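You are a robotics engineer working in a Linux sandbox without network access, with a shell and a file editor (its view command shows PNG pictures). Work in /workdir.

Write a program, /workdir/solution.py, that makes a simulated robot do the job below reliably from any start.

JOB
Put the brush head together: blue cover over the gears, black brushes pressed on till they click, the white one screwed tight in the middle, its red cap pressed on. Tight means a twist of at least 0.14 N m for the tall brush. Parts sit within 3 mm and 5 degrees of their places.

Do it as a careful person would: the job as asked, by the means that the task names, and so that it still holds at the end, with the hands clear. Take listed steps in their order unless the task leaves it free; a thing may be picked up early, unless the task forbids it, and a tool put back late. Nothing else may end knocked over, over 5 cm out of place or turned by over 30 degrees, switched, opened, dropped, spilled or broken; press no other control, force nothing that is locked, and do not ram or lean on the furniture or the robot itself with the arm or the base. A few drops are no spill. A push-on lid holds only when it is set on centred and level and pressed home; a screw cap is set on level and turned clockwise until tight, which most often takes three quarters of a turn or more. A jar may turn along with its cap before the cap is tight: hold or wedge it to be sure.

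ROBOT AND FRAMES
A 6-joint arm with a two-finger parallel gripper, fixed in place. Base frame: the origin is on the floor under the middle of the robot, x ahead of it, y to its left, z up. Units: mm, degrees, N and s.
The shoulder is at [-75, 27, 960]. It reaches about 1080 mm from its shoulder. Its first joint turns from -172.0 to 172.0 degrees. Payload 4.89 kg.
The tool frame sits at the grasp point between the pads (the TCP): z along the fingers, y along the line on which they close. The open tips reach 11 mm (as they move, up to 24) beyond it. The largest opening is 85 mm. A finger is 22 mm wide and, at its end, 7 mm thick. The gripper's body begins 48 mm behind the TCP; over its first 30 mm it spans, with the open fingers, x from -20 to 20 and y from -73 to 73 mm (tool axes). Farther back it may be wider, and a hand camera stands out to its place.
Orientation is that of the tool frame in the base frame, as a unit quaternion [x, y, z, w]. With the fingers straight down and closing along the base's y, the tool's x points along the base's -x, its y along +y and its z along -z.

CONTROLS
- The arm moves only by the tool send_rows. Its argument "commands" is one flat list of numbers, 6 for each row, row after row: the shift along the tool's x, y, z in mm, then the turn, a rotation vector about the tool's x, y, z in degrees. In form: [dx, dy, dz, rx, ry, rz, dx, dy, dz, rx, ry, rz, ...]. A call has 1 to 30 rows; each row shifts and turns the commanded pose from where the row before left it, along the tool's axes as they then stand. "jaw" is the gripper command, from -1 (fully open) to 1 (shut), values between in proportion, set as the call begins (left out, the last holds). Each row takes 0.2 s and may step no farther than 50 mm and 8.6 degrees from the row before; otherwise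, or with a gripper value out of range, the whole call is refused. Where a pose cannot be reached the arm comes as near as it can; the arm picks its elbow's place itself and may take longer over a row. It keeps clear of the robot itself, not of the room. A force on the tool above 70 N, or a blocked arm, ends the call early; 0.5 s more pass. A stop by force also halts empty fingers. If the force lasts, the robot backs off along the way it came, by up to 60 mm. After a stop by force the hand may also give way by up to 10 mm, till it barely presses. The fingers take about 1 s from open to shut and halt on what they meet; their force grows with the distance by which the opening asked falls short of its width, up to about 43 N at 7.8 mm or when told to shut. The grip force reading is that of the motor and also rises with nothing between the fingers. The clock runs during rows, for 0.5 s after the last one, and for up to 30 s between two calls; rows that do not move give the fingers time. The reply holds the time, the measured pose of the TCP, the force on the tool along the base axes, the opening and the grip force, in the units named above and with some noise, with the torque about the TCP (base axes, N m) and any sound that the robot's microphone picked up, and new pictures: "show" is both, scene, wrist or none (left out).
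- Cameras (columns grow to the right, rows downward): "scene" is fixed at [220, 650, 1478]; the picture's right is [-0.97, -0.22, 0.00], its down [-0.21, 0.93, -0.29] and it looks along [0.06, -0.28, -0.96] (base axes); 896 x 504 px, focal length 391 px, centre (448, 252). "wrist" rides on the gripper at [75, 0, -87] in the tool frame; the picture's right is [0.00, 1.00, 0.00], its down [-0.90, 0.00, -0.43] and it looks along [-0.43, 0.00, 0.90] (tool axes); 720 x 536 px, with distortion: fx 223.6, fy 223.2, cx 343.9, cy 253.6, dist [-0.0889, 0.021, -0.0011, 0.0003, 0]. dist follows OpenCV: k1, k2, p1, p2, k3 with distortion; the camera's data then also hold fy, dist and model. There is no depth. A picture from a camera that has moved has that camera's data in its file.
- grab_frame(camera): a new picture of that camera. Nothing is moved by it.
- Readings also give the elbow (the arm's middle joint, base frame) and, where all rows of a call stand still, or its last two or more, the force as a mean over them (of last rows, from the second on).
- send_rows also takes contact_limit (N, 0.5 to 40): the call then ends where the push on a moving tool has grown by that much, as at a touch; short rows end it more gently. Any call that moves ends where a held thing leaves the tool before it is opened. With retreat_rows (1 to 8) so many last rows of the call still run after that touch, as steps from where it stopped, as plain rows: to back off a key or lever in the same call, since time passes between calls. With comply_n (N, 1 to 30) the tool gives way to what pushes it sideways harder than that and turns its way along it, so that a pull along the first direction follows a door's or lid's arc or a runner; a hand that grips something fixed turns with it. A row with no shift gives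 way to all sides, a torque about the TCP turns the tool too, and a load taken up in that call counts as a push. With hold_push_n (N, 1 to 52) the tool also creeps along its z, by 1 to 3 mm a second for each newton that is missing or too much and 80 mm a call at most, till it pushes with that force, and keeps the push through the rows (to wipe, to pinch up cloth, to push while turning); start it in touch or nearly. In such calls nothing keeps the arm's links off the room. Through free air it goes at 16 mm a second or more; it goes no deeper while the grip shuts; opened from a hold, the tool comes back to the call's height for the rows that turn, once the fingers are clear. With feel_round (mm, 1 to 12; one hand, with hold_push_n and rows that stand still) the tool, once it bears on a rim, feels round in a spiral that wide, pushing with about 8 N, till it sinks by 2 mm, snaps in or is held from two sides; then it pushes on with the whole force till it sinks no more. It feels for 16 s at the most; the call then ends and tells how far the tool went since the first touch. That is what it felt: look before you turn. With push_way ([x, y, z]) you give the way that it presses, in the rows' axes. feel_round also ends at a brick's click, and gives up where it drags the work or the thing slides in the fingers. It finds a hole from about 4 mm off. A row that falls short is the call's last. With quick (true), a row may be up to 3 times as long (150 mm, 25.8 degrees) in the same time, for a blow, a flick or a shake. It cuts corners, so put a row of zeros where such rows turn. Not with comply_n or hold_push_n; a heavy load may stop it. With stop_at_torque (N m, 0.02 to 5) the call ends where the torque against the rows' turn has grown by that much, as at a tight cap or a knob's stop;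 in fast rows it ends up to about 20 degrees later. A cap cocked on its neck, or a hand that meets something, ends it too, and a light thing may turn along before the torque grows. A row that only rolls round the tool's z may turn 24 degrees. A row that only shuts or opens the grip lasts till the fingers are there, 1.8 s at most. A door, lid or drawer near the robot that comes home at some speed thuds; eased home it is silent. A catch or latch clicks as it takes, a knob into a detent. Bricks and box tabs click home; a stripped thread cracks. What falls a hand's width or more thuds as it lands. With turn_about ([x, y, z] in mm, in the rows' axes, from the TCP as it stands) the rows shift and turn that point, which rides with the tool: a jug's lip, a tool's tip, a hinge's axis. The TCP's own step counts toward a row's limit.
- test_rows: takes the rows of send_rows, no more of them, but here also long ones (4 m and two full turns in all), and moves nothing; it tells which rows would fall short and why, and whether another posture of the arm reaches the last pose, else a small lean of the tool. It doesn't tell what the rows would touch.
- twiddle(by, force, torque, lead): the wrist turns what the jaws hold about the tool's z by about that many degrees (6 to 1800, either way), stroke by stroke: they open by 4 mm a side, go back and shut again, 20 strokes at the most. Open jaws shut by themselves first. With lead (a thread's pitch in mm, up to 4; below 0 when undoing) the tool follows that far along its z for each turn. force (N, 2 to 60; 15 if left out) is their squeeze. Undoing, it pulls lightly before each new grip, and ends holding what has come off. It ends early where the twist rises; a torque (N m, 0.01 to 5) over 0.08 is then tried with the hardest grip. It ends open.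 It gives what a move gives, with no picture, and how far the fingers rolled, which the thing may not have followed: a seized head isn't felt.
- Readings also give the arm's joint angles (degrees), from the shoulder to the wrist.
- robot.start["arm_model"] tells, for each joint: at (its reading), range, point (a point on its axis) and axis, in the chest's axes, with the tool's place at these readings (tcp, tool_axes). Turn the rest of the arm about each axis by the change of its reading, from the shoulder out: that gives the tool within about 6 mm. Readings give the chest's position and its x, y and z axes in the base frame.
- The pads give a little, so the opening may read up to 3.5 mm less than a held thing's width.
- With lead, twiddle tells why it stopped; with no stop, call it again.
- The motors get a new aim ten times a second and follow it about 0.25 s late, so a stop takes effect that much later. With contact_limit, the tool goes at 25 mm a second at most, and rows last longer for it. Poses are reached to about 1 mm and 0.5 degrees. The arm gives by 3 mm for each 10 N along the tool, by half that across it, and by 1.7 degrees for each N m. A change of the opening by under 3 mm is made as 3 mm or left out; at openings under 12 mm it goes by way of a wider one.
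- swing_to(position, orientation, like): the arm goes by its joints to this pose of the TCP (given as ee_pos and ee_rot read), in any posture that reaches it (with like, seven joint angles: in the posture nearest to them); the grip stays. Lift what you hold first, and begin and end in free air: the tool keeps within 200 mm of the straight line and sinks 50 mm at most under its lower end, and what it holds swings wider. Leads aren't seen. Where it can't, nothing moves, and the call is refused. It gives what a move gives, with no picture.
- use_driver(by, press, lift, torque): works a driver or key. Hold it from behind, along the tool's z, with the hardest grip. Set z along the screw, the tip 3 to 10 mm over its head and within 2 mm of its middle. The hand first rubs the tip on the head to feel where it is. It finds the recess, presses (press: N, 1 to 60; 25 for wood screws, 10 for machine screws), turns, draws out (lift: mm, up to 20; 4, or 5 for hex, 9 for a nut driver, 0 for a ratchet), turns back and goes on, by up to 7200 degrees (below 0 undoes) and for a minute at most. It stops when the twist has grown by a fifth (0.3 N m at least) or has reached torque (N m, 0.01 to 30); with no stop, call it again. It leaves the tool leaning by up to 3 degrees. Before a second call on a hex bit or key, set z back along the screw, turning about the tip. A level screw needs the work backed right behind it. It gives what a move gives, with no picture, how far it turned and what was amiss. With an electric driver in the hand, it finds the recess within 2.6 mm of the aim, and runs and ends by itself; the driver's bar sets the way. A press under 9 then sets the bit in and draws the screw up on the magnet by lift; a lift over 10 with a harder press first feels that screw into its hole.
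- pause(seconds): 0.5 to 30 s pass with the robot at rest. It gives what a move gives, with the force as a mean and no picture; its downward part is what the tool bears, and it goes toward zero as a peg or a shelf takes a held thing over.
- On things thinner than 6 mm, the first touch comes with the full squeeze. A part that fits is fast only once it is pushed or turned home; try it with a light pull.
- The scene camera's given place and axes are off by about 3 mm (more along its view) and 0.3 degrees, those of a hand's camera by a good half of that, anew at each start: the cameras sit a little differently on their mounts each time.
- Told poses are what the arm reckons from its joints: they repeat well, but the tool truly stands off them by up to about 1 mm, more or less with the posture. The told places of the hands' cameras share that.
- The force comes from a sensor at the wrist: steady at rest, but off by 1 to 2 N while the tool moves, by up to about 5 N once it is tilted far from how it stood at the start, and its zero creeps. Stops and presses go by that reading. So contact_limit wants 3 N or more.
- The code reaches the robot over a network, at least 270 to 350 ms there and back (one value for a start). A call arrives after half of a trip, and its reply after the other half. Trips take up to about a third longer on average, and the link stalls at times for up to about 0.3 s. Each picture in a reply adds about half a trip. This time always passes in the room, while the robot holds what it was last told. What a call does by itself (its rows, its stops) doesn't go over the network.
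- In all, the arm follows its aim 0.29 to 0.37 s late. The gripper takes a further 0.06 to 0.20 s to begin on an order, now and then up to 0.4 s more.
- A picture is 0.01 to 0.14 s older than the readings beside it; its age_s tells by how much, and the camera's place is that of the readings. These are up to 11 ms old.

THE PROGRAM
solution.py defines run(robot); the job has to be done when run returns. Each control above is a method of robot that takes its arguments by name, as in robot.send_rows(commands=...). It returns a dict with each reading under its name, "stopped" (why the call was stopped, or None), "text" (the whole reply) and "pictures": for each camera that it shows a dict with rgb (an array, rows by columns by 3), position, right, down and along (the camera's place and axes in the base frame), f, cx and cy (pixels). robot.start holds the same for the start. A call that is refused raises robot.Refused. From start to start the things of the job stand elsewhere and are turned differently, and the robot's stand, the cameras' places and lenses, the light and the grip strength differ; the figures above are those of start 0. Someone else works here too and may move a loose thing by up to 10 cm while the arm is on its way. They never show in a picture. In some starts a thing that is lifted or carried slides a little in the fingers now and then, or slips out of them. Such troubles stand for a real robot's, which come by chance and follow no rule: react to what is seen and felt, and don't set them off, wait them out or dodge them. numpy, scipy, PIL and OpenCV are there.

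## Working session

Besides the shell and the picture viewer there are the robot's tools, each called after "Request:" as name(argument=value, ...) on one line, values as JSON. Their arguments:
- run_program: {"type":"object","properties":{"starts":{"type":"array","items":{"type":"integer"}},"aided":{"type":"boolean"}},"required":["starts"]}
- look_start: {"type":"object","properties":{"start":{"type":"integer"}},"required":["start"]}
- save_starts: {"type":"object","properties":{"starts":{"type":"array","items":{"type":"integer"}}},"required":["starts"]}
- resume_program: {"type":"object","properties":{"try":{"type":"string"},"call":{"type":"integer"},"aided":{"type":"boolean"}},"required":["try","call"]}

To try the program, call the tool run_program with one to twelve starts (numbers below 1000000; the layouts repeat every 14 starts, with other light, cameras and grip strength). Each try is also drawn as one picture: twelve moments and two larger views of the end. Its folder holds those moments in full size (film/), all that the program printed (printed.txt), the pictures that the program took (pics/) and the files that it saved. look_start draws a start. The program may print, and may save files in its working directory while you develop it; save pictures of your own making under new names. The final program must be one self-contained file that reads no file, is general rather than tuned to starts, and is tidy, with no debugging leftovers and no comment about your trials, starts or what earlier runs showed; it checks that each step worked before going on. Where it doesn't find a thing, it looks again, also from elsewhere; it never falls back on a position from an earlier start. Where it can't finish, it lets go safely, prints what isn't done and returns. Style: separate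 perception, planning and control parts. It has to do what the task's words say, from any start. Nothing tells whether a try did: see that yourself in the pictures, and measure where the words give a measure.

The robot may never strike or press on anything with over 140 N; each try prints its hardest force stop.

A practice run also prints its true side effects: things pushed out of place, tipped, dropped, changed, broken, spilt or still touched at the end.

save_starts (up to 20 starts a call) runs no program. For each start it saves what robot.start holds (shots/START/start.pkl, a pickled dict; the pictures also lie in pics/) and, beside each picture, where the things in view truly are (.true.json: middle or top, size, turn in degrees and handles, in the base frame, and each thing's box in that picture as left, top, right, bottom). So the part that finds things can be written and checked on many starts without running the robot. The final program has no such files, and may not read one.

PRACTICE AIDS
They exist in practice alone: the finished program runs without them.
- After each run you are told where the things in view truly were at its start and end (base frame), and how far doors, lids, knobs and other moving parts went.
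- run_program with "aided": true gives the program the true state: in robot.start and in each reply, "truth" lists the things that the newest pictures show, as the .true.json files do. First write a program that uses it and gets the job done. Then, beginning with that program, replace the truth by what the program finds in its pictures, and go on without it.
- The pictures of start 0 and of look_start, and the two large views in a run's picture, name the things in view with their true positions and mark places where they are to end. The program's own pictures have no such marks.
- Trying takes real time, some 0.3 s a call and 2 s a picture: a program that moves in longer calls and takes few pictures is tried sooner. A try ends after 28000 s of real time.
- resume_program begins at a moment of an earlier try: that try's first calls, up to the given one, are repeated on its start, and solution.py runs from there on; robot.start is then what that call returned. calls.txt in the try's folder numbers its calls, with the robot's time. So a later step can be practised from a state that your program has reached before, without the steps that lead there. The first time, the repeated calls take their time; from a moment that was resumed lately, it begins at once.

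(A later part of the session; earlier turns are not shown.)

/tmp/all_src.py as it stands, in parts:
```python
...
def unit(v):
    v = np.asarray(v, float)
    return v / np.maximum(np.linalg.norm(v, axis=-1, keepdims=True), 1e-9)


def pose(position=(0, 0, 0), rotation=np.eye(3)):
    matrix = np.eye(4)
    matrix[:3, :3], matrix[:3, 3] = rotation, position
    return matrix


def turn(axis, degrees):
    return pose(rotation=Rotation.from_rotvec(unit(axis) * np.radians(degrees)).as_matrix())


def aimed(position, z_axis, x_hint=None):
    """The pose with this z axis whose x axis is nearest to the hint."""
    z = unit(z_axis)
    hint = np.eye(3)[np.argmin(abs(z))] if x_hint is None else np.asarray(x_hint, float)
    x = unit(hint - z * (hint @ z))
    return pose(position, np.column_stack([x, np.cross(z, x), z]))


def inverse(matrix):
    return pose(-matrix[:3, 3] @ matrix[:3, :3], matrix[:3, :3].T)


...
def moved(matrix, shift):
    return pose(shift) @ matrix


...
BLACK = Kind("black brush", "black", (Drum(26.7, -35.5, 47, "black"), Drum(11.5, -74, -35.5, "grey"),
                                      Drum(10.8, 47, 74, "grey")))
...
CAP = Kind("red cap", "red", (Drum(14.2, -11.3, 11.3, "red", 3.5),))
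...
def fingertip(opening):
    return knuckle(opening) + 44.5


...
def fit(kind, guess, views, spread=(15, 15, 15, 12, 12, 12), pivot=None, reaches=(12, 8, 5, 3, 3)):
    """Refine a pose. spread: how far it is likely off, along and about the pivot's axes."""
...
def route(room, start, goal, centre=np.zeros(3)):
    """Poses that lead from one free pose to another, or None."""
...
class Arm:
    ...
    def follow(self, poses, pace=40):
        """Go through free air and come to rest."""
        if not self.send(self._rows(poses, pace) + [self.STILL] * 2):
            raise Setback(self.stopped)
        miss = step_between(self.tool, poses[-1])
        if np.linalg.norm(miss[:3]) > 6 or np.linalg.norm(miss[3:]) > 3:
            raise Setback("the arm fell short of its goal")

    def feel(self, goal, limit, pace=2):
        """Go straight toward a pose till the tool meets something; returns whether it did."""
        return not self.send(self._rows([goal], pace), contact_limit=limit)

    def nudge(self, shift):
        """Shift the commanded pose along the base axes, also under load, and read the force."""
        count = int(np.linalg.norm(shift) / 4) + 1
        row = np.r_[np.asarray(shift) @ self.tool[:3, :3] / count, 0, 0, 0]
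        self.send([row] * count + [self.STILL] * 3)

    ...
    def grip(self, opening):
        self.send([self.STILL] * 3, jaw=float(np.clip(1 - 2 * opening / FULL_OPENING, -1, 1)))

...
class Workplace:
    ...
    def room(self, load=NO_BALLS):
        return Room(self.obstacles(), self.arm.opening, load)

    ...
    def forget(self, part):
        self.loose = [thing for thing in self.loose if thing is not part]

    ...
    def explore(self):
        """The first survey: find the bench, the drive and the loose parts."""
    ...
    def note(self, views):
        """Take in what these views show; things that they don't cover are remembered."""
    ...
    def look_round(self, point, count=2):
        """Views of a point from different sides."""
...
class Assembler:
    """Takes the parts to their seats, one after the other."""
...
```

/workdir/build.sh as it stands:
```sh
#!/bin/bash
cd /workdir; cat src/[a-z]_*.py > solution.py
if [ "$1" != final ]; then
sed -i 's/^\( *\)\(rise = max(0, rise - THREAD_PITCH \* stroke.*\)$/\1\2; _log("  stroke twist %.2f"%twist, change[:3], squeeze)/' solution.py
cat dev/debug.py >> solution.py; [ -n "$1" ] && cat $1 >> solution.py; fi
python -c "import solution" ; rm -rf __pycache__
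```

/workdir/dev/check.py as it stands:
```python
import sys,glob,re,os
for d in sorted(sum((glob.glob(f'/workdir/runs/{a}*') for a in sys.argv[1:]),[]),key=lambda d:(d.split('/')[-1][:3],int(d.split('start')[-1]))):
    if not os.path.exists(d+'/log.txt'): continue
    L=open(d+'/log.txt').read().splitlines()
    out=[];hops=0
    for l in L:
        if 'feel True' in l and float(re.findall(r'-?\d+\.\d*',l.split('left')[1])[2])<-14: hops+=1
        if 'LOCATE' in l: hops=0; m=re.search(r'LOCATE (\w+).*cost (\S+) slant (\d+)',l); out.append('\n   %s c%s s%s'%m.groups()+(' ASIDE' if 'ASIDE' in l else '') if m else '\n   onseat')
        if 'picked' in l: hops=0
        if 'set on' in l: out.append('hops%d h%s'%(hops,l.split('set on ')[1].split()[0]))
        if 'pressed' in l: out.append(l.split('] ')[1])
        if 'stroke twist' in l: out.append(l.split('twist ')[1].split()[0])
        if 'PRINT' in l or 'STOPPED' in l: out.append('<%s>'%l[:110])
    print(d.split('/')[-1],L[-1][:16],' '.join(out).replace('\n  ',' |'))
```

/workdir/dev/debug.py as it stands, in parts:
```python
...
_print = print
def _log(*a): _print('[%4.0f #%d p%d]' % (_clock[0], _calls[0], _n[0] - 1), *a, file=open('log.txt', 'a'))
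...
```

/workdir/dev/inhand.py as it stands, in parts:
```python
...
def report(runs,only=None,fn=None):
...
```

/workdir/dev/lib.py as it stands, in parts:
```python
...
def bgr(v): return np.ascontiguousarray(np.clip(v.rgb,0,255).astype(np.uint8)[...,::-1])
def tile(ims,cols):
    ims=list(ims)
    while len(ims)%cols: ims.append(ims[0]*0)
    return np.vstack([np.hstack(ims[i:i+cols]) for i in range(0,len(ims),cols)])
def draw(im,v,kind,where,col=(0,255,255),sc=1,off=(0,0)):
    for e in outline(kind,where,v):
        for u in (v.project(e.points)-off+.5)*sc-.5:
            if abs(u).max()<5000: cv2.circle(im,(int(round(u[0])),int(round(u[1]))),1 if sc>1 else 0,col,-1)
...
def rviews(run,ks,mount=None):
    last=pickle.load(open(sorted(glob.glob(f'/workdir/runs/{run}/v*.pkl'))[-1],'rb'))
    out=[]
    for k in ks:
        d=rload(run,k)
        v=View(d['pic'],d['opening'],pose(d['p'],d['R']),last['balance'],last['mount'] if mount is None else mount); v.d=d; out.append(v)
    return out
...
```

Request:
run_program(starts=[29,32,36,39,40,37], aided=true)

```text
start 29: the program ran to its end; ended at 843 s after 356 calls; force stops 0; side effects: none; picture: runs/018_start29/film.png
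truly, at the start (base frame, mm): brush drive middle [553.0, 632.0, 786.0], turned -90.0 degrees; gear cover middle [525.0, 917.0, 778.0], turned 96.0 degrees; short brush middle [633.0, 522.0, 777.0], turned 111.0 degrees; short brush middle [517.0, 307.0, 786.0], turned -66.0 degrees; short brush middle [678.0, 391.0, 780.0], turned 65.0 degrees; short brush middle [610.0, 216.0, 784.0], turned -155.0 degrees; tall brush middle [394.0, 448.0, 778.0], turned -90.0 degrees; bumper cap middle [609.0, 303.0, 770.0], turned -76.0 degrees
truly, at the end (base frame, mm): brush drive middle [553.0, 632.0, 786.0], turned -90.0 degrees; gear cover middle [553.0, 632.0, 795.0], turned 91.0 degrees; short brush middle [510.0, 589.0, 864.0], turned 79.0 degrees; short brush middle [510.0, 675.0, 864.0], turned -150.0 degrees; short brush middle [596.0, 675.0, 864.0], turned -39.0 degrees; short brush middle [596.0, 589.0, 864.0], turned -175.0 degrees; tall brush middle [553.0, 632.0, 888.0], turned -149.0 degrees; bumper cap middle [553.0, 632.0, 986.0], turned -78.0 degrees; brush head brush board middle [544.0, 346.0, 762.0], turned -91.0 degrees
truly, parts that move: cutlery burnisher lid turns from 0 (shut) to 83 (open) degrees: -0 at the start, -0 to -0 on the way, -0 at the end; table spoon drawer slides from 0 (shut) to 361 (open) mm: 0 at the start, 0 to 0 on the way, 0 at the end
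The brush head is assembled.

start 32: the program ran to its end; ended at 850 s after 342 calls; force stops 0; side effects: none; picture: runs/018_start32/film.png
truly, at the start (base frame, mm): brush drive middle [574.0, 592.0, 786.0], turned 86.0 degrees; gear cover middle [512.0, 840.0, 776.0], turned -85.0 degrees; short brush middle [529.0, 418.0, 785.0], turned 51.0 degrees; short brush middle [431.0, 308.0, 777.0], turned 85.0 degrees; short brush middle [537.0, 341.0, 832.0], turned 84.0 degrees; short brush middle [772.0, 259.0, 776.0], turned -176.0 degrees; tall brush middle [550.0, 261.0, 786.0], turned 146.0 degrees; bumper cap middle [449.0, 544.0, 762.0], turned 164.0 degrees
truly, at the end (base frame, mm): brush drive middle [574.0, 592.0, 786.0], turned 86.0 degrees; gear cover middle [574.0, 591.0, 795.0], turned -94.0 degrees; short brush middle [614.0, 546.0, 864.0], turned -173.0 degrees; short brush middle [620.0, 632.0, 864.0], turned -166.0 degrees; short brush middle [534.0, 638.0, 864.0], turned 66.0 degrees; short brush middle [528.0, 552.0, 864.0], turned 148.0 degrees; tall brush middle [574.0, 592.0, 888.0], turned -154.0 degrees; bumper cap middle [574.0, 592.0, 986.0], turned 174.0 degrees; brush head brush board middle [570.0, 365.0, 762.0], turned -90.0 degrees
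truly, parts that move: cutlery burnisher lid turns from 0 (shut) to 83 (open) degrees: -0 at the start, -0 to -0 on the way, -0 at the end
The brush head is assembled.

start 36: the program ran to its end; ended at 949 s after 406 calls; force stops 0; side effects: none; picture: runs/018_start36/film.png
truly, at the start (base frame, mm): brush drive middle [630.0, 610.0, 786.0], turned -90.0 degrees; gear cover middle [651.0, 827.0, 779.0], turned 51.0 degrees; short brush middle [495.0, 513.0, 777.0], turned -82.0 degrees; short brush middle [746.0, 450.0, 777.0], turned -50.0 degrees; short brush middle [538.0, 390.0, 785.0], turned 115.0 degrees; short brush middle [507.0, 313.0, 781.0], turned 178.0 degrees; tall brush middle [694.0, 365.0, 786.0], turned -178.0 degrees; bumper cap middle [608.0, 168.0, 762.0], turned 87.0 degrees
truly, at the end (base frame, mm): brush drive middle [630.0, 610.0, 786.0], turned -90.0 degrees; gear cover middle [630.0, 609.0, 795.0], turned 90.0 degrees; short brush middle [673.0, 653.0, 864.0], turned -176.0 degrees; short brush middle [587.0, 567.0, 864.0], turned -176.0 degrees; short brush middle [673.0, 567.0, 864.0], turned 139.0 degrees; short brush middle [587.0, 653.0, 864.0], turned -141.0 degrees; tall brush middle [630.0, 610.0, 888.0], turned 176.0 degrees; bumper cap middle [630.0, 610.0, 986.0], turned 163.0 degrees; brush head brush board middle [620.0, 365.0, 762.0], turned -90.0 degrees
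truly, parts that move: cutlery burnisher lid turns from 0 (shut) to 83 (open) degrees: -0 at the start, -0 to -0 on the way, -0 at the end
The brush head is assembled.

start 39: the program ran to its end; ended at 1052 s after 448 calls; force stops 0; side effects: none; picture: runs/018_start39/film.png
truly, at the start (base frame, mm): brush drive middle [580.0, 610.0, 786.0], turned -90.0 degrees; gear cover middle [596.0, 904.0, 776.0], turned -84.0 degrees; short brush middle [556.0, 435.0, 785.0], turned -60.0 degrees; short brush middle [536.0, 251.0, 785.0], turned 102.0 degrees; short brush middle [710.0, 504.0, 777.0], turned -6.0 degrees; short brush middle [644.0, 248.0, 784.0], turned 148.0 degrees; tall brush middle [437.0, 484.0, 778.0], turned 62.0 degrees; bumper cap middle [463.0, 373.0, 762.0], turned -6.0 degrees
truly, at the end (base frame, mm): brush drive middle [580.0, 610.0, 786.0], turned -90.0 degrees; gear cover middle [580.0, 609.0, 795.0], turned -90.0 degrees; short brush middle [537.0, 567.0, 864.0], turned -155.0 degrees; short brush middle [537.0, 653.0, 864.0], turned 152.0 degrees; short brush middle [623.0, 567.0, 864.0], turned 88.0 degrees; short brush middle [623.0, 653.0, 864.0], turned 170.0 degrees; tall brush middle [580.0, 610.0, 888.0], turned -180.0 degrees; bumper cap middle [580.0, 610.0, 986.0], turned 25.0 degrees; brush head brush board middle [570.0, 365.0, 762.0], turned -90.0 degrees
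truly, parts that move: cutlery burnisher lid turns from 0 (shut) to 83 (open) degrees: -0 at the start, -0 to -0 on the way, -0 at the end
blue cover: a part had to be laid aside first; trying again
blue cover: it slipped out of the fingers; trying again
black brush: a part had to be laid aside first; trying again
black brush: it slipped out of the fingers; trying again
black brush: a part had to be laid aside first; trying again
The brush head is assembled.

start 40: the program ran to its end; ended at 966 s after 402 calls; force stops 0; side effects: none; picture: runs/018_start40/film.png
truly, at the start (base frame, mm): brush drive middle [601.0, 664.0, 786.0], turned -92.0 degrees; gear cover middle [591.0, 886.0, 778.0], turned -127.0 degrees; short brush middle [505.0, 231.0, 777.0], turned -151.0 degrees; short brush middle [452.0, 568.0, 776.0], turned 92.0 degrees; short brush middle [442.0, 670.0, 777.0], turned 61.0 degrees; short brush middle [460.0, 416.0, 780.0], turned 98.0 degrees; tall brush middle [701.0, 340.0, 778.0], turned 81.0 degrees; bumper cap middle [436.0, 339.0, 762.0], turned -42.0 degrees; brush head brush board middle [570.0, 415.0, 762.0], turned -90.0 degrees
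truly, at the end (base frame, mm): brush drive middle [601.0, 664.0, 786.0], turned -92.0 degrees; gear cover middle [600.0, 664.0, 795.0], turned -92.0 degrees; short brush middle [559.0, 708.0, 864.0], turned 178.0 degrees; short brush middle [643.0, 620.0, 864.0], turned 10.0 degrees; short brush middle [557.0, 622.0, 864.0], turned 62.0 degrees; short brush middle [645.0, 706.0, 864.0], turned -169.0 degrees; tall brush middle [601.0, 664.0, 888.0], turned -167.0 degrees; bumper cap middle [601.0, 664.0, 986.0], turned 17.0 degrees; brush head brush board middle [570.0, 415.0, 762.0], turned -90.0 degrees
truly, parts that move: cutlery burnisher lid turns from 0 (shut) to 83 (open) degrees: -0 at the start, -0 to -0 on the way, -0 at the end
black brush: it slipped out of the fingers; trying again
The brush head is assembled.

start 37: the program ran to its end; ended at 884 s after 379 calls; force stops 0; side effects: none; picture: runs/018_start37/film.png
truly, at the start (base frame, mm): brush drive middle [442.0, 676.0, 786.0], turned -88.0 degrees; gear cover middle [364.0, 972.0, 776.0], turned 176.0 degrees; short brush middle [555.0, 214.0, 777.0], turned 96.0 degrees; short brush middle [595.0, 493.0, 777.0], turned -138.0 degrees; short brush middle [485.0, 480.0, 832.0], turned -99.0 degrees; short brush middle [466.0, 171.0, 777.0], turned -122.0 degrees; tall brush middle [357.0, 391.0, 786.0], turned 64.0 degrees; bumper cap middle [322.0, 320.0, 768.0], turned -130.0 degrees; brush head brush board middle [429.0, 403.0, 762.0], turned -99.0 degrees
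truly, at the end (base frame, mm): brush drive middle [442.0, 676.0, 786.0], turned -88.0 degrees; gear cover middle [442.0, 677.0, 795.0], turned 92.0 degrees; short brush middle [400.0, 632.0, 864.0], turned 53.0 degrees; short brush middle [486.0, 635.0, 864.0], turned -167.0 degrees; short brush middle [397.0, 718.0, 864.0], turned -50.0 degrees; short brush middle [483.0, 721.0, 864.0], turned -121.0 degrees; tall brush middle [442.0, 676.0, 888.0], turned -155.0 degrees; bumper cap middle [442.0, 676.0, 986.0], turned -163.0 degrees; brush head brush board middle [429.0, 403.0, 762.0], turned -99.0 degrees
truly, parts that move: cutlery burnisher power switch turns from 0 (shut) to 90 (open) degrees: 90 at the start, 90 to 90 on the way, 90 at the end; cutlery burnisher lid turns from 0 (shut) to 83 (open) degrees: -0 at the start, -0 to -0 on the way, -0 at the end
The brush head is assembled.
```

```bash
cd /workdir; python dev/check.py 018
```

```text
018_start29 [ 843 #356 p47]   | blue c5.8 s36 hops0 h-1.0  | black c1.1 s55 hops0 h0.5 pressed True  | black c1.7 s55 hops0 h-0.0 pressed True  | black c1.5 s55 hops0 h-0.5 pressed True  | black c4.7 s55 hops0 h1.0 pressed True  | white c0.9 s55 hops0 h4.4 0.03 0.03 0.02 -0.03 0.03 0.03 0.04 0.02 0.21 0.24 0.22 0.26 0.25  | red c5.1 s30 hops0 h1.5 pressed True <[ 843 #356 p47] PRINT The brush head is assembled.>
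018_start32 [ 850 #342 p48]   | blue c2.8 s12 hops0 h0.2  | black c1.2 s55 hops0 h0.2 pressed True  | black c1.5 s45 hops0 h1.0 pressed True  | black c1.8 s55 hops0 h-0.3 pressed True  | black c5.0 s65 hops0 h1.2 pressed True  | white c1.2 s55 hops0 h5.0 0.04 0.02 0.04 0.03 0.03 0.02 0.01 -0.00 0.27 0.31  | red c5.1 s30 hops0 h4.0 pressed True <[ 850 #342 p48] PRINT The brush head is assembled.>
018_start36 [ 949 #406 p58]   | blue c4.2 s24 hops0 h-0.8  | black c0.9 s55 hops0 h1.4 pressed True  | black c1.4 s55 hops0 h0.1 pressed True  | black c2.0 s55 hops0 h0.6 pressed True  | black c3.2 s78 hops1 h6.3 pressed True  | white c4.1 s78 hops1 h2.7 0.03 -0.02 -0.03 -0.02 -0.04 -0.03 -0.03 0.04 0.18 0.09 0.21 0.13 0.15 0.19 0.25 0.22 0.26 0.26  | red c5.2 s30 hops0 h0.9 pressed True <[ 949 #406 p58] PRINT The brush head is assembled.>
018_start37 [ 884 #379 p60]   | blue c4.5 s24 hops0 h-1.1  | black c1.2 s55 hops0 h0.7 pressed True  | black c1.3 s45 hops0 h0.5 pressed True  | black c3.3 s55 hops0 h1.7 pressed True  | black c5.0 s78 hops6 h7.4 pressed True  | white c1.0 s55 hops1 h5.8 0.01 0.02 0.04 0.03 0.03 0.03 0.02 0.03 0.17 0.26 0.26  | red c3.5 s30 hops0 h2.3 pressed True <[ 884 #379 p60] PRINT The brush head is assembled.>
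018_start39 [1052 #448 p70]   | blue c3.2 s46 ASIDE <[ 103 #38 p12] PRINT blue cover: a part had to be laid aside first; trying again>  | blue c2.8 s24 <[ 140 #52 p15] STOPPED stopped in row 4: the held thing left the tool; the commanded pose is now the measured > <[ 140 #52 p15] PRINT blue cover: it slipped out of the fingers; trying again>  | blue c2.3 s12 hops0 h0.6  | black c1.2 s55 hops0 h1.5 pressed True  | black c3.2 s55 hops0 h-0.6 pressed True  | black c1.2 s90 ASIDE <[ 455 #188 p39] PRINT black brush: a part had to be laid aside first; trying again>  | black c1.6 s55 <[ 483 #200 p42] STOPPED stopped in row 10: the held thing left the tool; the commanded pose is now the measure> <[ 483 #200 p42] PRINT black brush: it slipped out of the fingers; trying again>  | black c1.3 s55 hops0 h-1.2 pressed True  | black c2.2 s90 ASIDE <[ 631 #266 p54] PRINT black brush: a part had to be laid aside first; trying again>  | black c1.6 s55 hops0 h-0.1 pressed True  | white c1.6 s55 hops0 h4.5 0.04 0.03 0.04 0.04 0.03 0.05 0.03 0.03 0.17 0.20 0.27 0.27  | red c5.3 s30 hops0 h1.3 pressed True <[1052 #448 p70] PRINT The brush head is assembled.>
018_start40 [ 966 #402 p57]   | blue c3.8 s24 hops0 h-1.0  | black c1.0 s55 hops0 h1.0 pressed True  | black c1.3 s55 hops0 h1.0 pressed True  | black c1.4 s55 hops0 h1.1 pressed True  | black c2.9 s55 <[ 469 #195 p36] STOPPED stopped in row 4: the held thing left the tool; the commanded pose is now the measured> <[ 469 #195 p36] PRINT black brush: it slipped out of the fingers; trying again>  | black c1.7 s55 hops0 h-0.0 pressed True  | white c1.1 s55 hops0 h4.3 0.05 0.05 0.03 0.03 0.03 0.02 0.04 0.03 0.26 0.17 0.17 0.23 0.29 0.23 0.28 0.33  | red c4.8 s30 hops1 h2.5 pressed True <[ 966 #402 p57] PRINT The brush head is assembled.>
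```

View /workdir/runs/018_start39/film.png

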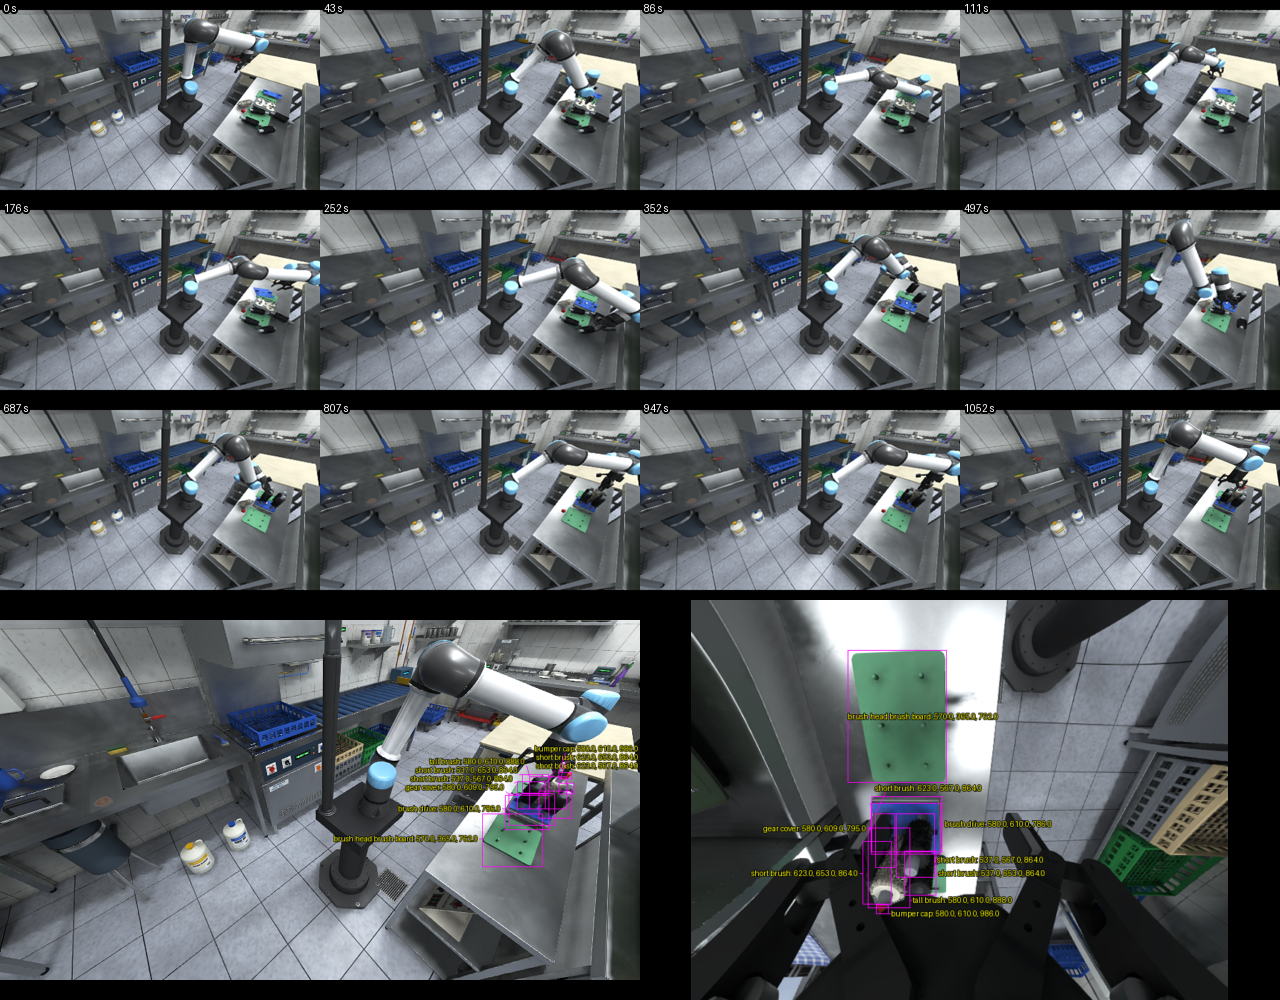

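```bash
cd /workdir && for s in 29 32 36 37 39 40; do grep -h " drive " runs/018_start$s/log.txt | cut -c1-200; done; cat dev/inhand.py | head -30; grep -n "LOCATE" runs/018_start37/log.txt | cut -c1-150
```

```text
[  55 #21 p9] drive Bench(front=332.0, back=714.0, end=-76.0) [552.4 632.6 782. ] 0.4 mount [-0.23, -1.45, -0.69, -0.27, -0.01, -0.02]
[  59 #21 p9] drive Bench(front=388.0, back=770.0, end=-76.0) [574.9 591.6 782. ] 86.5 mount [0.72, 0.05, -2.01, -0.21, 0.08, -0.14]
[  58 #21 p9] drive Bench(front=436.0, back=818.0, end=-80.0) [629.8 610.2 782. ] 0.1 mount [1.44, 0.72, 0.37, -0.41, 0.04, -0.06]
[  54 #21 p9] drive Bench(front=284.0, back=666.0, end=-28.0) [441.3 676.  782. ] 2.1 mount [-1.47, -0.95, 0.73, -0.26, 0.25, -0.04]
[  55 #21 p9] drive Bench(front=384.0, back=766.0, end=-76.0) [579.1 609.7 782. ] 0.0 mount [0.84, 0.1, -0.01, -0.19, 0.08, -0.08]
[  58 #21 p9] drive Bench(front=384.0, back=766.0, end=-32.0) [599.7 663.5 782. ] -1.5 mount [1.02, -0.05, 2.56, -0.27, 0.0, -0.09]
exec(open('/workdir/dev/lib.py').read())
import re
def cases(run):
    f=f'/workdir/runs/{run}/log.txt'
    try: L=open(f).read().splitlines()
    except: L=open(f'/workdir/runs/{run}/printed.txt').read().splitlines()
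    out=[]
    for l in L:
        if 'LOCATE' in l: name=l.split('LOCATE ')[1].split()[0]; cur=[]; out.append((name,cur))
        if ' hold s' in l: cur.append(int(re.search(r' p(\d+)\]',l).group(1)))
    return [(n,c) for n,c in out if c]
K={'blue':COVER,'black':BLACK,'white':WHITE,'red':CAP}
def report(runs,only=None,fn=None):
  for name in only or K:
    for run in runs:
        for n,c in cases(run):
            if n!=name: continue
            V=rviews(run,c); h0=V[0].d['hold']; s=''
            for v in V[:1]+V[-1:]:
                g=v.tool@inverse(h0); ahead=aimed((0,0,0),Z,v.tool[:3,0]-v.tool[:3,2])[:3,:3]
                f=fn(K[n],g,v) if fn else fit(K[n],g,[v],(3,0.7,3,1,5,2),v.tool@pose(14*Z),reaches=(8,5,3,3))
                e0,t=err(Fit(K[n],g,0,0),v.d['truth']); e1,_=err(f,v.d['truth'])
                if t: s+='  prior %s t%.0f fit %s t%.0f s%.2f true tilt %s |'%(e0@ahead,angle_between(g[:3,2],Z),e1@ahead,angle_between(f.pose[:3,2],Z),f.support,t.get('tilt',0))
            print(n[:3],run[-2:],s)
if __name__=='__main__': report(sys.argv[1:])
5:[  69 #26 p11] LOCATE blue  [364.4 970.9 768.2] ax[-1 15 99] s0.80 cost 4.5 slant 24 lean 15 open 26 
16:[ 142 #55 p18] LOCATE black [465.7 170.7 776.2] ax[-84  54   0] s0.65 cost 1.2 slant 55 lean 35 open 44 
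39:[ 245 #95 p23] LOCATE black [484.2 479.7 831.9] ax[  0  -1 100] s0.75 cost 1.3 slant 45 lean 45 open 44 
64:[ 343 #139 p29] LOCATE black [594.5 492.9 776. ] ax[-74 -68  -1] s0.72 cost 3.3 slant 55 lean 38 open 44 
87:[ 432 #180 p35] LOCATE black [554.2 213.7 776.5] ax[-99 -10  -1] s0.84 cost 5.0 slant 78 lean 19 open 44 
125:[ 567 #250 p49] LOCATE white [356.4 390.6 784.3] ax[ 88 -47  -1] s0.75 cost 1.0 slant 55 lean 38 open 44 
153:[ 801 #341 p57] LOCATE red c [322.1 319.7 768.8] ax[-41   6  91] s0.84 cost 3.5 slant 30 lean 15 open 52 
```

```bash
cd /workdir && awk '/LOCATE black.*cost 5.0/,/pressed/' runs/018_start37/log.txt | grep -v nudge | cut -c1-130
```

```text
[ 432 #180 p35] LOCATE black [554.2 213.7 776.5] ax[-99 -10  -1] s0.84 cost 5.0 slant 78 lean 19 open 44 
[ 452 #186 p36]   feel False left [ 0.1 -0.   0.5] F [-0.8  0.4  0.1]
[ 458 #188 p36]   feel False left [-0.1 -0.3  0.5] F [-1.   0.  -1.7]
[ 460 #189 p36] picked 21.6
[ 468 #192 p37]   hold s0.55 n78 [ 0.7 -2.6 -1.4 -2.  -0.4 -0.3] at [399.5 630.3 927.4]
[ 470 #194 p38]   hold s0.50 n82 [ 0.   0.8 -0.8  0.5  0.4 -0.3] at [401.6 634.9 930.4]
[ 472 #196 p39]   hold s0.55 n79 [ 0.6 -2.4  0.1 -3.2 -0.5 -0.3] at [399.9 628.8 929.5]
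[ 475 #198 p40]   hold s0.57 n80 [ 0.3 -3.8 -0.8 -3.  -0.5 -0.3] at [399.6 631.2 928.5]
[ 479 #200 p40]   feel False left [-0.4 -0.  -0.6] F [1.2 1.3 1. ]
[ 480 #202 p41]   hold s0.53 n78 [ 0.9 -4.9 -0.3 -5.  -1.1 -0.2] at [400.6 630.8 906.7]
[ 483 #204 p42]   hold s0.49 n78 [ 0.4 -4.3 -0.8 -4.  -0.9 -0.2] at [399.7 632.3 905.2]
[ 488 #206 p42]   feel True left [  0.1   0.  -38. ] F [1.4 1.3 1.7]
[ 490 #208 p43]   hold s0.52 n78 [ 0.6 -4.2 -0.6 -4.1 -0.9 -0.2] at [400.1 628.6 905.9]
[ 494 #210 p43]   feel True left [  0.4   0.4 -38.1] F [1.6 1.4 2. ]
[ 495 #212 p44]   hold s0.48 n80 [ 0.4 -3.  -1.1 -3.  -0.4 -0.2] at [402.2 637.3 905.6]
[ 500 #214 p44]   feel True left [  0.1   0.3 -37.7] F [1.2 1.5 1.7]
[ 502 #216 p45]   hold s0.44 n80 [ 0.8 -3.1 -1.1 -2.8 -0.6 -0.2] at [404.2 631.2 905.6]
[ 507 #218 p45]   feel True left [  0.    0.3 -37.6] F [1.6 1.5 1.2]
[ 509 #220 p46]   hold s0.51 n80 [ 0.5 -2.5 -1.1 -2.4 -0.4 -0.2] at [396.9 633.  905.6]
[ 514 #222 p46]   feel True left [  0.   -0.1 -37.5] F [1.3 0.9 2.6]
[ 516 #224 p47]   hold s0.54 n79 [ 0.2 -2.9 -1.2 -2.5 -0.4 -0.2] at [398.6 624.6 905.8]
[ 522 #226 p47]   feel True left [ -0.1  -0.4 -14.3] F [1.4 1.3 0.2]
[ 524 #227 p47]   unloaded [0.3 0.3 0.2]
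[ 526 #228 p47]   feel True left [  0.2  -0.3 -12.4] F [1.5 2.7 1.1]
[ 527 #229 p47]   unloaded [0.1 0.7 0.7]
[ 527 #229 p47] set on 7.4 q [ 36.5  46.5 115.  239.3  49.5  -8. ]
[ 540 #234 p47]   feel True left [-0.6  0.4 -9.1] F [0.2 0.5 1. ]
[ 549 #239 p47] heard: snap
[ 557 #244 p47]   unloaded [-0.5  0.5  0.4]
[ 559 #245 p47] pressed True
```

```bash
cd /workdir && cat > /tmp/c9.py <<'EOF'
exec(open('/workdir/dev/inhand.py').read().split("if __name__")[0])
report(['018_start%d'%s for s in (29,32,36,37,39,40)],['black','white','red'])
V=rviews('018_start37',[37,38,41,44]); h0=V[0].d['hold']; ims=[]
for v in V:
    g=v.tool@inverse(h0); f=fit(BLACK,g,[v],(3,0.7,3,1,5,2),v.tool@pose(14*Z),reaches=(8,5,3,3))
    im=cv2.resize(bgr(v)[0:330,190:500],None,fx=2,fy=2,interpolation=cv2.INTER_CUBIC); im=(255*(im/255.)**.7).astype(np.uint8)
    draw(im,v,BLACK,g,(0,255,0),2,np.array([190,0])); draw(im,v,BLACK,f.pose,(0,0,255),2,np.array([190,0])); ims.append(im)
cv2.imwrite('/tmp/a.png',tile(ims,2))
EOF
python /tmp/c9.py | sed 's/true tilt//g'
```

```text
bla 29   prior [0.5 0.1 0.1] t0 fit [-0.8  0.  -0.7] t1 s0.64  2 |  prior [ 0.2 -0.4 -0.2] t1 fit [-0.9 -0.7 -1.3] t0 s0.60  1 |
bla 29   prior [-1.2  0.1 -0.8] t0 fit [-0.8 -0.5 -0.9] t0 s0.58  1 |  prior [-1.3  0.2 -0.5] t0 fit [-0.9 -0.7 -1. ] t0 s0.55  1 |
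bla 29   prior [-1.4 -0.1 -0.8] t0 fit [-0.6 -0.6 -2.3] t1 s0.52  1 |  prior [-1.1 -0.4 -1.1] t1 fit [ 0.2 -0.8 -2.2] t1 s0.61  0 |
bla 29   prior [-1.1  0.4 -0.6] t0 fit [-0.2  0.7 -1.2] t2 s0.58  1 |  prior [-0.9  0.7 -0.7] t1 fit [-0.3  1.  -0.9] t1 s0.64  1 |
bla 32   prior [-0.9  1.2  0.7] t0 fit [-0.3  1.2 -0.6] t1 s0.60  0 |  prior [-1.1  1.1  0.2] t1 fit [-0.4  0.6 -1.3] t0 s0.60  0 |
bla 32   prior [ 1.2  0.1 -0.5] t0 fit [ 0.8  0.2 -0.6] t0 s0.63  0 |  prior [ 1.2 -0.  -0.5] t1 fit [ 0.6 -0.2 -0.6] t0 s0.58  1 |
bla 32   prior [-1.1 -0.   1.1] t0 fit [-0.5  0.4 -1.1] t1 s0.62  0 |  prior [-1.4 -0.5  1. ] t0 fit [-0.6  0.1 -1.5] t2 s0.60  1 |
bla 32   prior [-2.2  0.7 -0.3] t0 fit [-1.7  1.  -0.5] t0 s0.62  1 |  prior [-2.4  0.6 -0. ] t0 fit [-1.7  0.9 -0.2] t0 s0.56  1 |
bla 36   prior [-2.2 -1.2  1.3] t0 fit [-2.  -1.4 -0.3] t1 s0.56  1 |  prior [-1.3 -1.2  0.4] t1 fit [-1.  -1.1 -0.6] t2 s0.57  0 |
bla 36   prior [-0.8  0.3 -0.1] t0 fit [ 1.  -0.1 -0.9] t2 s0.66  1 |  prior [-1.3  0.  -0.4] t2 fit [ 0.9 -0.3 -1.6] t0 s0.63  1 |
bla 36   prior [-0.9 -0.7  0.1] t0 fit [ 0.  -1.1 -1.1] t0 s0.61  0 |  prior [-1.2 -0.4 -0.3] t1 fit [-0.4 -0.6 -1. ] t0 s0.61  0 |
bla 36   prior [-1.9  0.4  0. ] t0 fit [ 0.1 -0.2  1.1] t3 s0.51  1 |  prior [-2.1  0.3 -0.9] t4 fit [ 1.  -0.   0.6] t1 s0.57  5 |
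bla 37   prior [-1.1 -0.9  0.3] t0 fit [ 0.  -1.  -0.7] t1 s0.57  1 |  prior [-1.2 -0.3  0.2] t1 fit [ 0.2 -0.1 -1. ] t1 s0.56  0 |
bla 37   prior [-0.1 -1.2 10. ] t0 fit [-0.   0.4 11.3] t3 s0.30  0 |  prior [ 0.5 -0.5 10.5] t1 fit [ 0.3  1.  12.3] t4 s0.28  2 |
bla 37   prior [-2.1  0.6  0.8] t0 fit [-0.2  0.5 -1.8] t1 s0.67  0 |  prior [-1.8  0.2  0.8] t1 fit [-0.1  0.2 -1.7] t0 s0.66  0 |
bla 37   prior [-0.2  0.2  0.7] t0 fit [ 1.8 -0.1 -0.6] t2 s0.55  1 |  prior [-0.5  0.7  1. ] t2 fit [ 1.5 -0.1 -0.1] t0 s0.55  3 |
bla 39   prior [-1.9 -0.1 -1.3] t0 fit [ 0.2  0.1 -0.4] t0 s0.55  1 |  prior [-2.  -0.4 -1.3] t0 fit [-0.  -0.6 -0.6] t0 s0.55  1 |
bla 39   prior [-0.3 -0.1 -0.1] t0 fit [ 0.8 -0.1 -1.8] t1 s0.63  1 |  prior [-0.6  0.3 -0.2] t1 fit [ 0.6  0.4 -1.7] t0 s0.61  1 |
bla 39   prior [ 1.1  0.6 -0.5] t0 fit [ 0.9 -0.4 -2.4] t3 s0.58  2 |  prior [0.2 0.6 0.3] t3 fit [-0.  -0.3 -2.1] t0 s0.62  1 |
bla 39   prior [-1.  -0.4 -0.3] t0 fit [ 0.9 -0.5 -1.8] t1 s0.63  1 |  prior [-1.   1.  -0.1] t2 fit [ 0.8  0.4 -1.7] t0 s0.60  1 |
bla 40   prior [-1.1  0.8 -0.1] t0 fit [ 0.3 -0.2 -1.2] t1 s0.57  1 |  prior [-1.4  0.9 -0.1] t1 fit [-0.  -0.2 -0.8] t0 s0.56  1 |
bla 40   prior [ 2.4 -0.2 -1. ] t0 fit [-0.6 -0.6 -0.9] t3 s0.58  4 |  prior [ 3.7 -0.2 -0.4] t3 fit [ 0.7 -0.2 -0.2] t0 s0.62  1 |
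bla 40   prior [-0.7  0.2  0.7] t0 fit [-0.5 -0.7 -1. ] t1 s0.59  1 |  prior [-0.7  0.6  0.8] t1 fit [-0.7 -0.5 -0.8] t0 s0.56  1 |
bla 40   prior [ 0.4  1.  -0.1] t0 fit [ 1.2  0.1 -2.1] t2 s0.67  1 |  prior [ 0.   0.7 -0. ] t1 fit [ 1.   0.1 -1.7] t0 s0.66  1 |
whi 29   prior [-0.4 -0.6  0.1] t0 fit [-1.1 -0.1 -0.6] t1 s0.58  0 |  prior [-0.8 -0.8  0.5] t1 fit [-1.3 -0.7 -0.2] t0 s0.46  1 |
whi 32   prior [-1.1 -0.1  0.4] t0 fit [-1.1  1.2  0.5] t1 s0.61  0 |  prior [-2.1 -1.  -0.3] t1 fit [-2.1 -0.1  0. ] t0 s0.47  1 |
whi 36   prior [-1.   0.8  0.2] t0 fit [ 1.4 -0.1 -1.8] t0 s0.65  1 |  prior [-0.6  0.8 -0. ] t1 fit [ 2.5 -0.5 -1.7] t1 s0.49  1 |
whi 37   prior [ 2.1 -0.4 -0.3] t0 fit [-1.3 -0.1 -0.2] t1 s0.57  3 |  prior [ 1.9  0.3 -1.8] t0 fit [ 1.1  0.9 -0.9] t0 s0.44  3 |
whi 39   prior [-1.7  0.5 -0.5] t0 fit [-0.1  0.4 -0.8] t1 s0.64  0 |  prior [-1.5  0.7 -0.2] t1 fit [ 0.1  0.3 -0.3] t0 s0.52  1 |
whi 40   prior [-0.9  0.3 -0.1] t0 fit [ 0.3  0.5 -0.6] t1 s0.59  0 |  prior [-1.7  0.9  0.5] t1 fit [-0.7  0.9 -0. ] t0 s0.49  1 |
red 29   prior [-0.3 -0.3 -0. ] t0 fit [ 0.2 -0.4 -0.7] t2 s0.66  1 |  prior [-1.3 -0.5 -0.3] t1 fit [ 0.7 -0.5 -0.5] t0 s0.66  3 |
red 32   prior [-0.5  0.7 -0.1] t0 fit [1.2 0.2 0.5] t2 s0.65  4 |  prior [-1.3  0.4  0.6] t2 fit [ 1.4 -0.   1.4] t2 s0.66  6 |
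red 36   prior [-0.4  0.7 -0.9] t0 fit [-0.9 -0.4 -1. ] t2 s0.57  1 |  prior [ 0.2  0.7 -1. ] t2 fit [ 0.7 -0.4 -0.6] t0 s0.61  2 |
red 37   prior [ 0.1 -0.4  0.3] t0 fit [-0.2 -0.9 -0.5] t1 s0.66  5 |  prior [-0.1 -0.1 -0.1] t1 fit [ 0.5 -0.5 -0.2] t0 s0.69  5 |
red 39   prior [ 0.6  0.7 -0.9] t0 fit [ 0.2  0.2 -1.4] t3 s0.63  2 |  prior [ 0.2  0.6 -0.6] t3 fit [ 1.4 -0.4 -0.7] t0 s0.64  1 |
red 40   prior [0.7 0.3 0.9] t0 fit [2.4 0.1 0.3] t6 s0.64  5 |  prior [0.2 0.  0.3] t6 fit [ 3.6 -0.4  0.7] t0 s0.64  1 |
```

View /tmp/a.png

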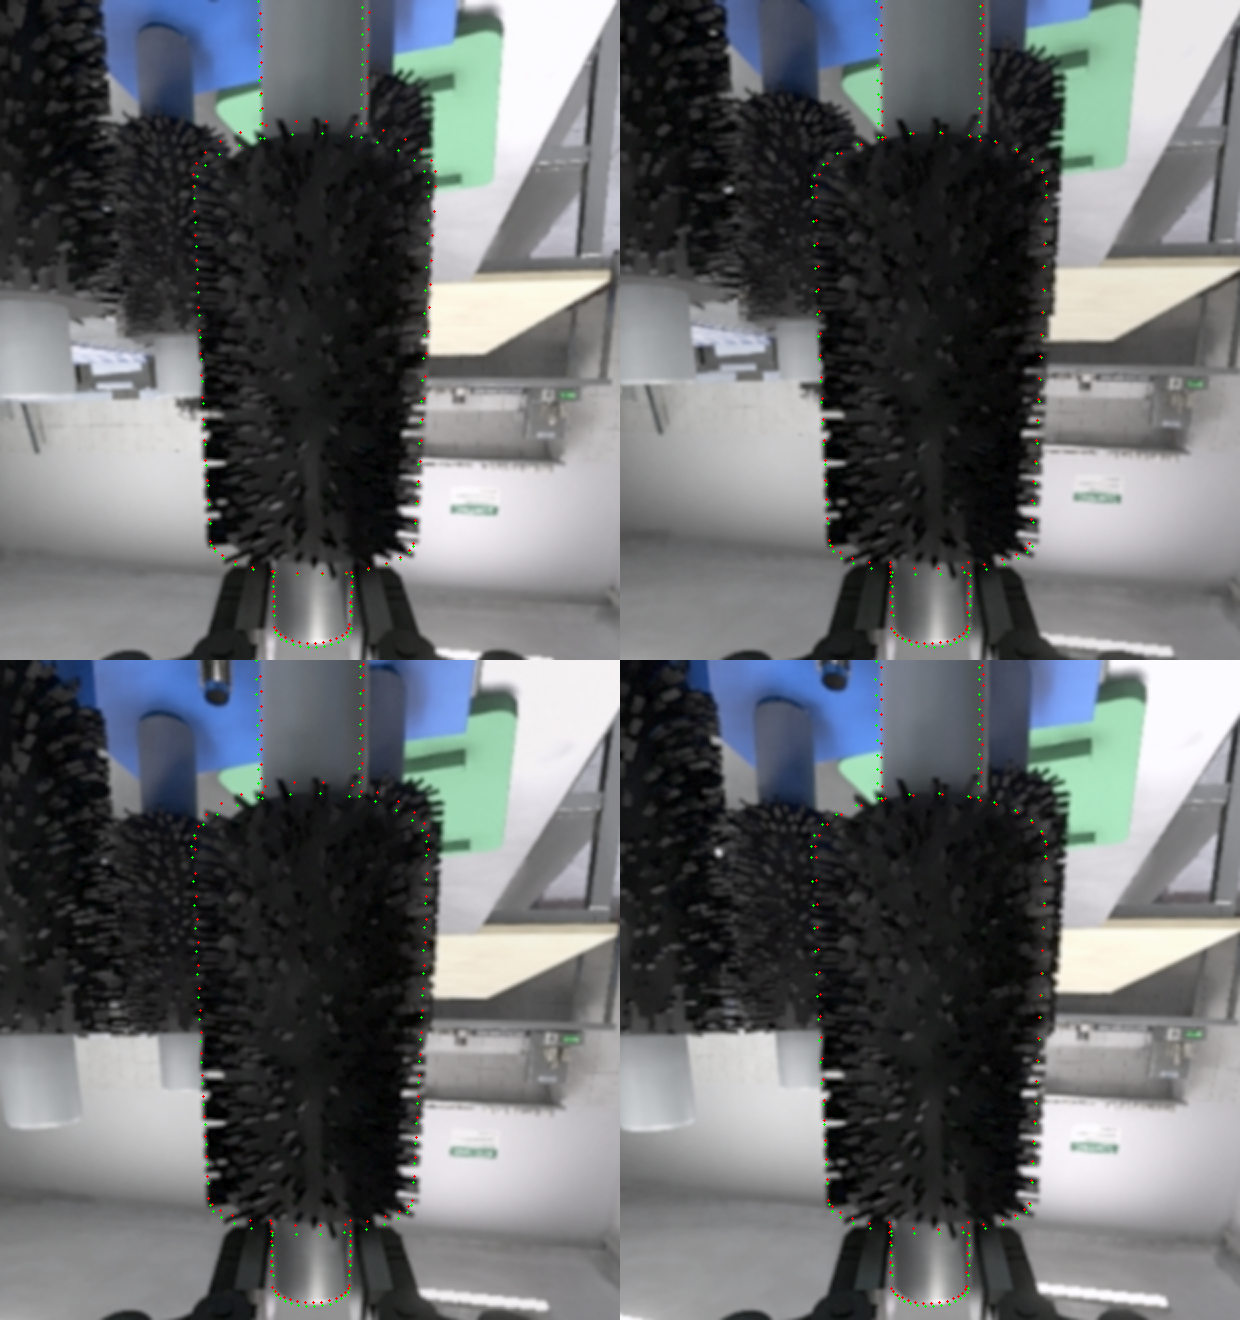

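```bash
cd /workdir && awk '/LOCATE black.*cost 1.3/,/pressed/' runs/018_start37/log.txt | grep -v nudge | cut -c1-130; cat > /tmp/c9.py <<'EOF'
exec(open('/workdir/dev/inhand.py').read().split("if __name__")[0])
V=rviews('018_start37',[24,25,27]); h0=V[1].d['hold']; ims=[]
for v in V:
    g=v.tool@inverse(h0); f=fit(BLACK,g,[v],(3,0.7,3,1,5,2),v.tool@pose(14*Z),reaches=(8,5,3,3))
    im=cv2.resize(bgr(v)[0:380,200:490],None,fx=2,fy=2,interpolation=cv2.INTER_CUBIC); im=(255*(im/255.)**.7).astype(np.uint8)
    draw(im,v,BLACK,g,(0,255,0),2,np.array([200,0])); draw(im,v,BLACK,f.pose,(0,0,255),2,np.array([200,0])); ims.append(im)
cv2.imwrite('/tmp/a.png',tile(ims,3))
EOF
python /tmp/c9.py
```

```text
[ 245 #95 p23] LOCATE black [484.2 479.7 831.9] ax[  0  -1 100] s0.75 cost 1.3 slant 45 lean 45 open 44 
[ 265 #100 p24]   feel False left [ 0.4  1.2 -0.6] F [-1.7  0.6 -0.4]
[ 271 #102 p24]   feel False left [-0.6 -0.3  0.3] F [-1.6  0.3 -1.7]
[ 272 #103 p24] picked 21.6
[ 278 #106 p25]   hold s0.59 n123 [ -0.4  -0.3 -12.4   1.    0.6  -0.2] at [398.3 715.3 917.5]
[ 281 #108 p26]   hold s0.57 n124 [ -0.5  -0.  -12.5   0.8   0.5  -0.2] at [396.3 717.  928.9]
[ 285 #110 p26]   feel False left [0.  0.3 0.2] F [-1.6  0.5 -1.4]
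[ 286 #112 p27]   hold s0.57 n121 [ -0.5   0.3 -12.1   0.8   0.4  -0.2] at [397.1 716.3 906.2]
[ 294 #114 p27]   feel True left [-1.  -0.3 -5.5] F [-1.6  0.4 -0.1]
[ 295 #115 p27]   unloaded [-0.2 -0.2  1.2]
[ 295 #115 p27] set on 0.5 q [ 68.3  55.2  43.3  85.4 134.1 109. ]
[ 309 #120 p27]   feel True left [ 0.  -0.1 -9.2] F [0.1 0.2 0.9]
[ 319 #126 p27] heard: snap
[ 331 #133 p27]   unloaded [0.3 0.1 0.5]
[ 333 #134 p27] pressed True
```

View /tmp/a.png

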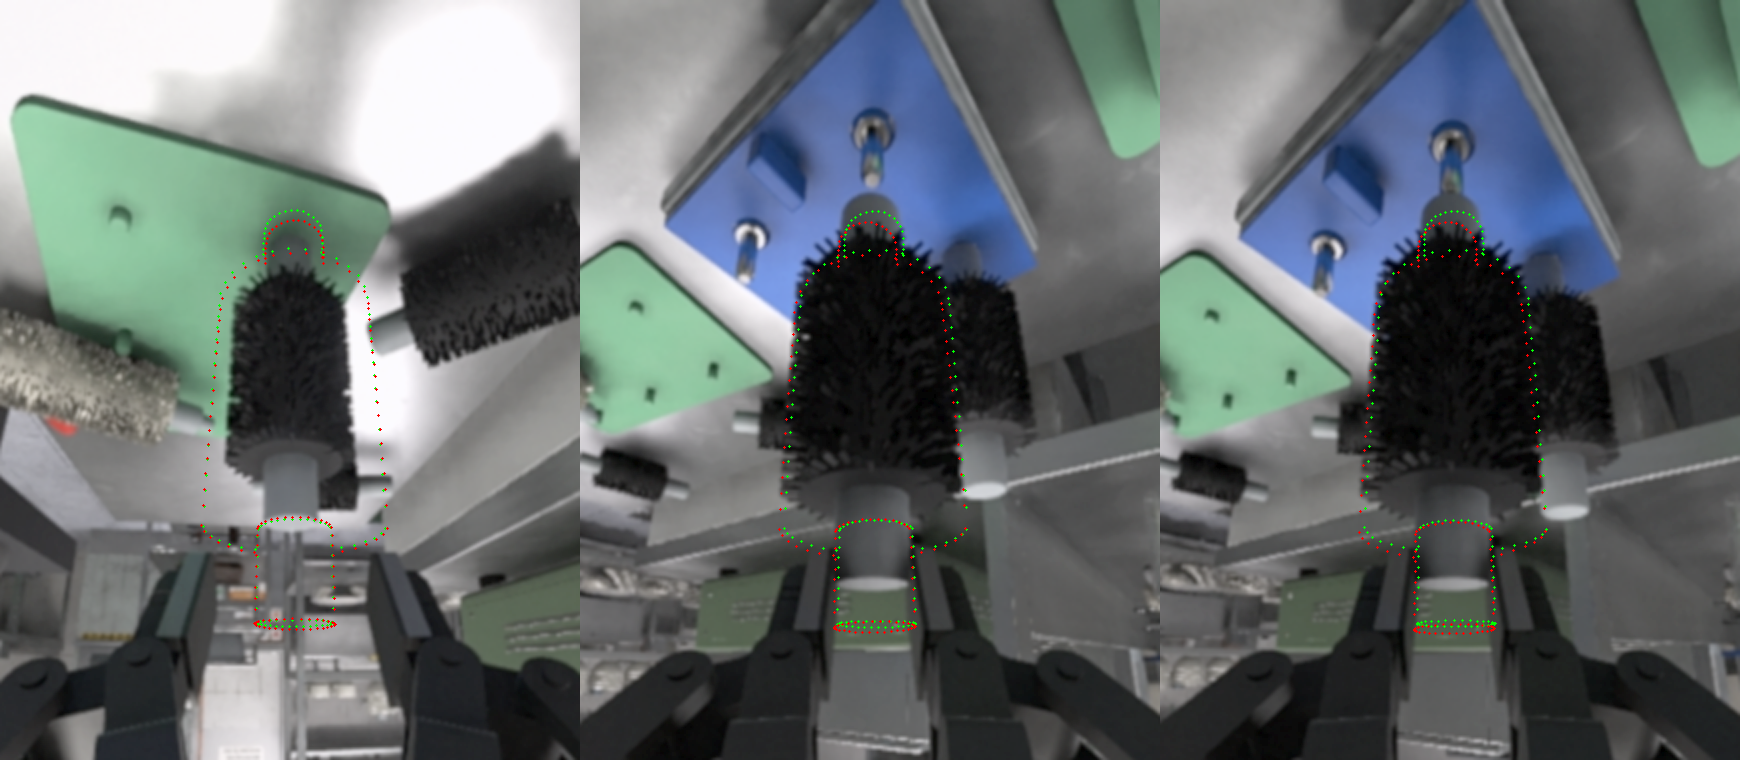

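```bash
cd /workdir && cat > dev/x_push.py <<'EOF'
def run(robot):
    a = Assembler(robot); a.place.explore(); arm, P = a.arm, a.place
    # push the drive's housing from the robot's side with shut fingertips
    d = P.drive[:3, 3]
    tool = aimed(d + [-115, 0, 14], -Z, Y)
    arm.follow(route(P.room(), arm.tool, moved(tool, 80 * Z))); arm.grip(0); arm.follow([tool]); free = arm.force
    arm.feel(moved(tool, 40 * X), 5)
    for k in range(8):
        arm.nudge(1.0 * X); _print('push', arm.tool[:3, 3], arm.force - free)
    arm.follow([tool, moved(tool, 120 * Z)])
    # the cap: onto its side, then upside down
    cap = [p for p in P.loose if p.kind is CAP][0]
    for k in range(2):
        P.note(P.look_round(cap.pose[:3, 3])) if k == 0 else None
        cap = [p for p in P.loose if p.kind is CAP][0]
        up = cap.pose[:3, 2]
        c = cap.pose[:3, 3]
        tool = aimed(c, unit(-Z + X), X + Z) @ pose((8 - fingertip(28)) * Z + [-2, 0, 0])
        arm.grip(50); arm.follow(route(P.room(), arm.tool, tool @ pose(-60 * Z))); arm.feel(tool, 6, pace=4); arm.grip(25); _print('opening', arm.opening)
        hold = inverse(cap.pose) @ arm.tool
        arm.follow([moved(arm.tool, 60 * Z)])
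        new = pose(c) @ turn(Y, 90) @ pose(-c) @ cap.pose; new[2, 3] = 765
        if (new @ hold)[2, 2] > -0.3: new = pose(c) @ turn(Y, -90) @ pose(-c) @ cap.pose; new[2, 3] = 765
        P.forget(cap)
        arm.follow(route(P.room(), arm.tool, moved(new @ hold, 60 * Z))); arm.feel(moved(new @ hold, -8 * Z), 4, pace=4); arm.grip(50); arm.follow([arm.tool @ pose(-60 * Z)])
        cap = cap._replace(pose=new); P.loose.append(cap)
        _log('CAPVIEWS', new); P.look_round(new[:3, 3], 4)
EOF
./build.sh dev/x_push.py
```

```text
(no output)
```

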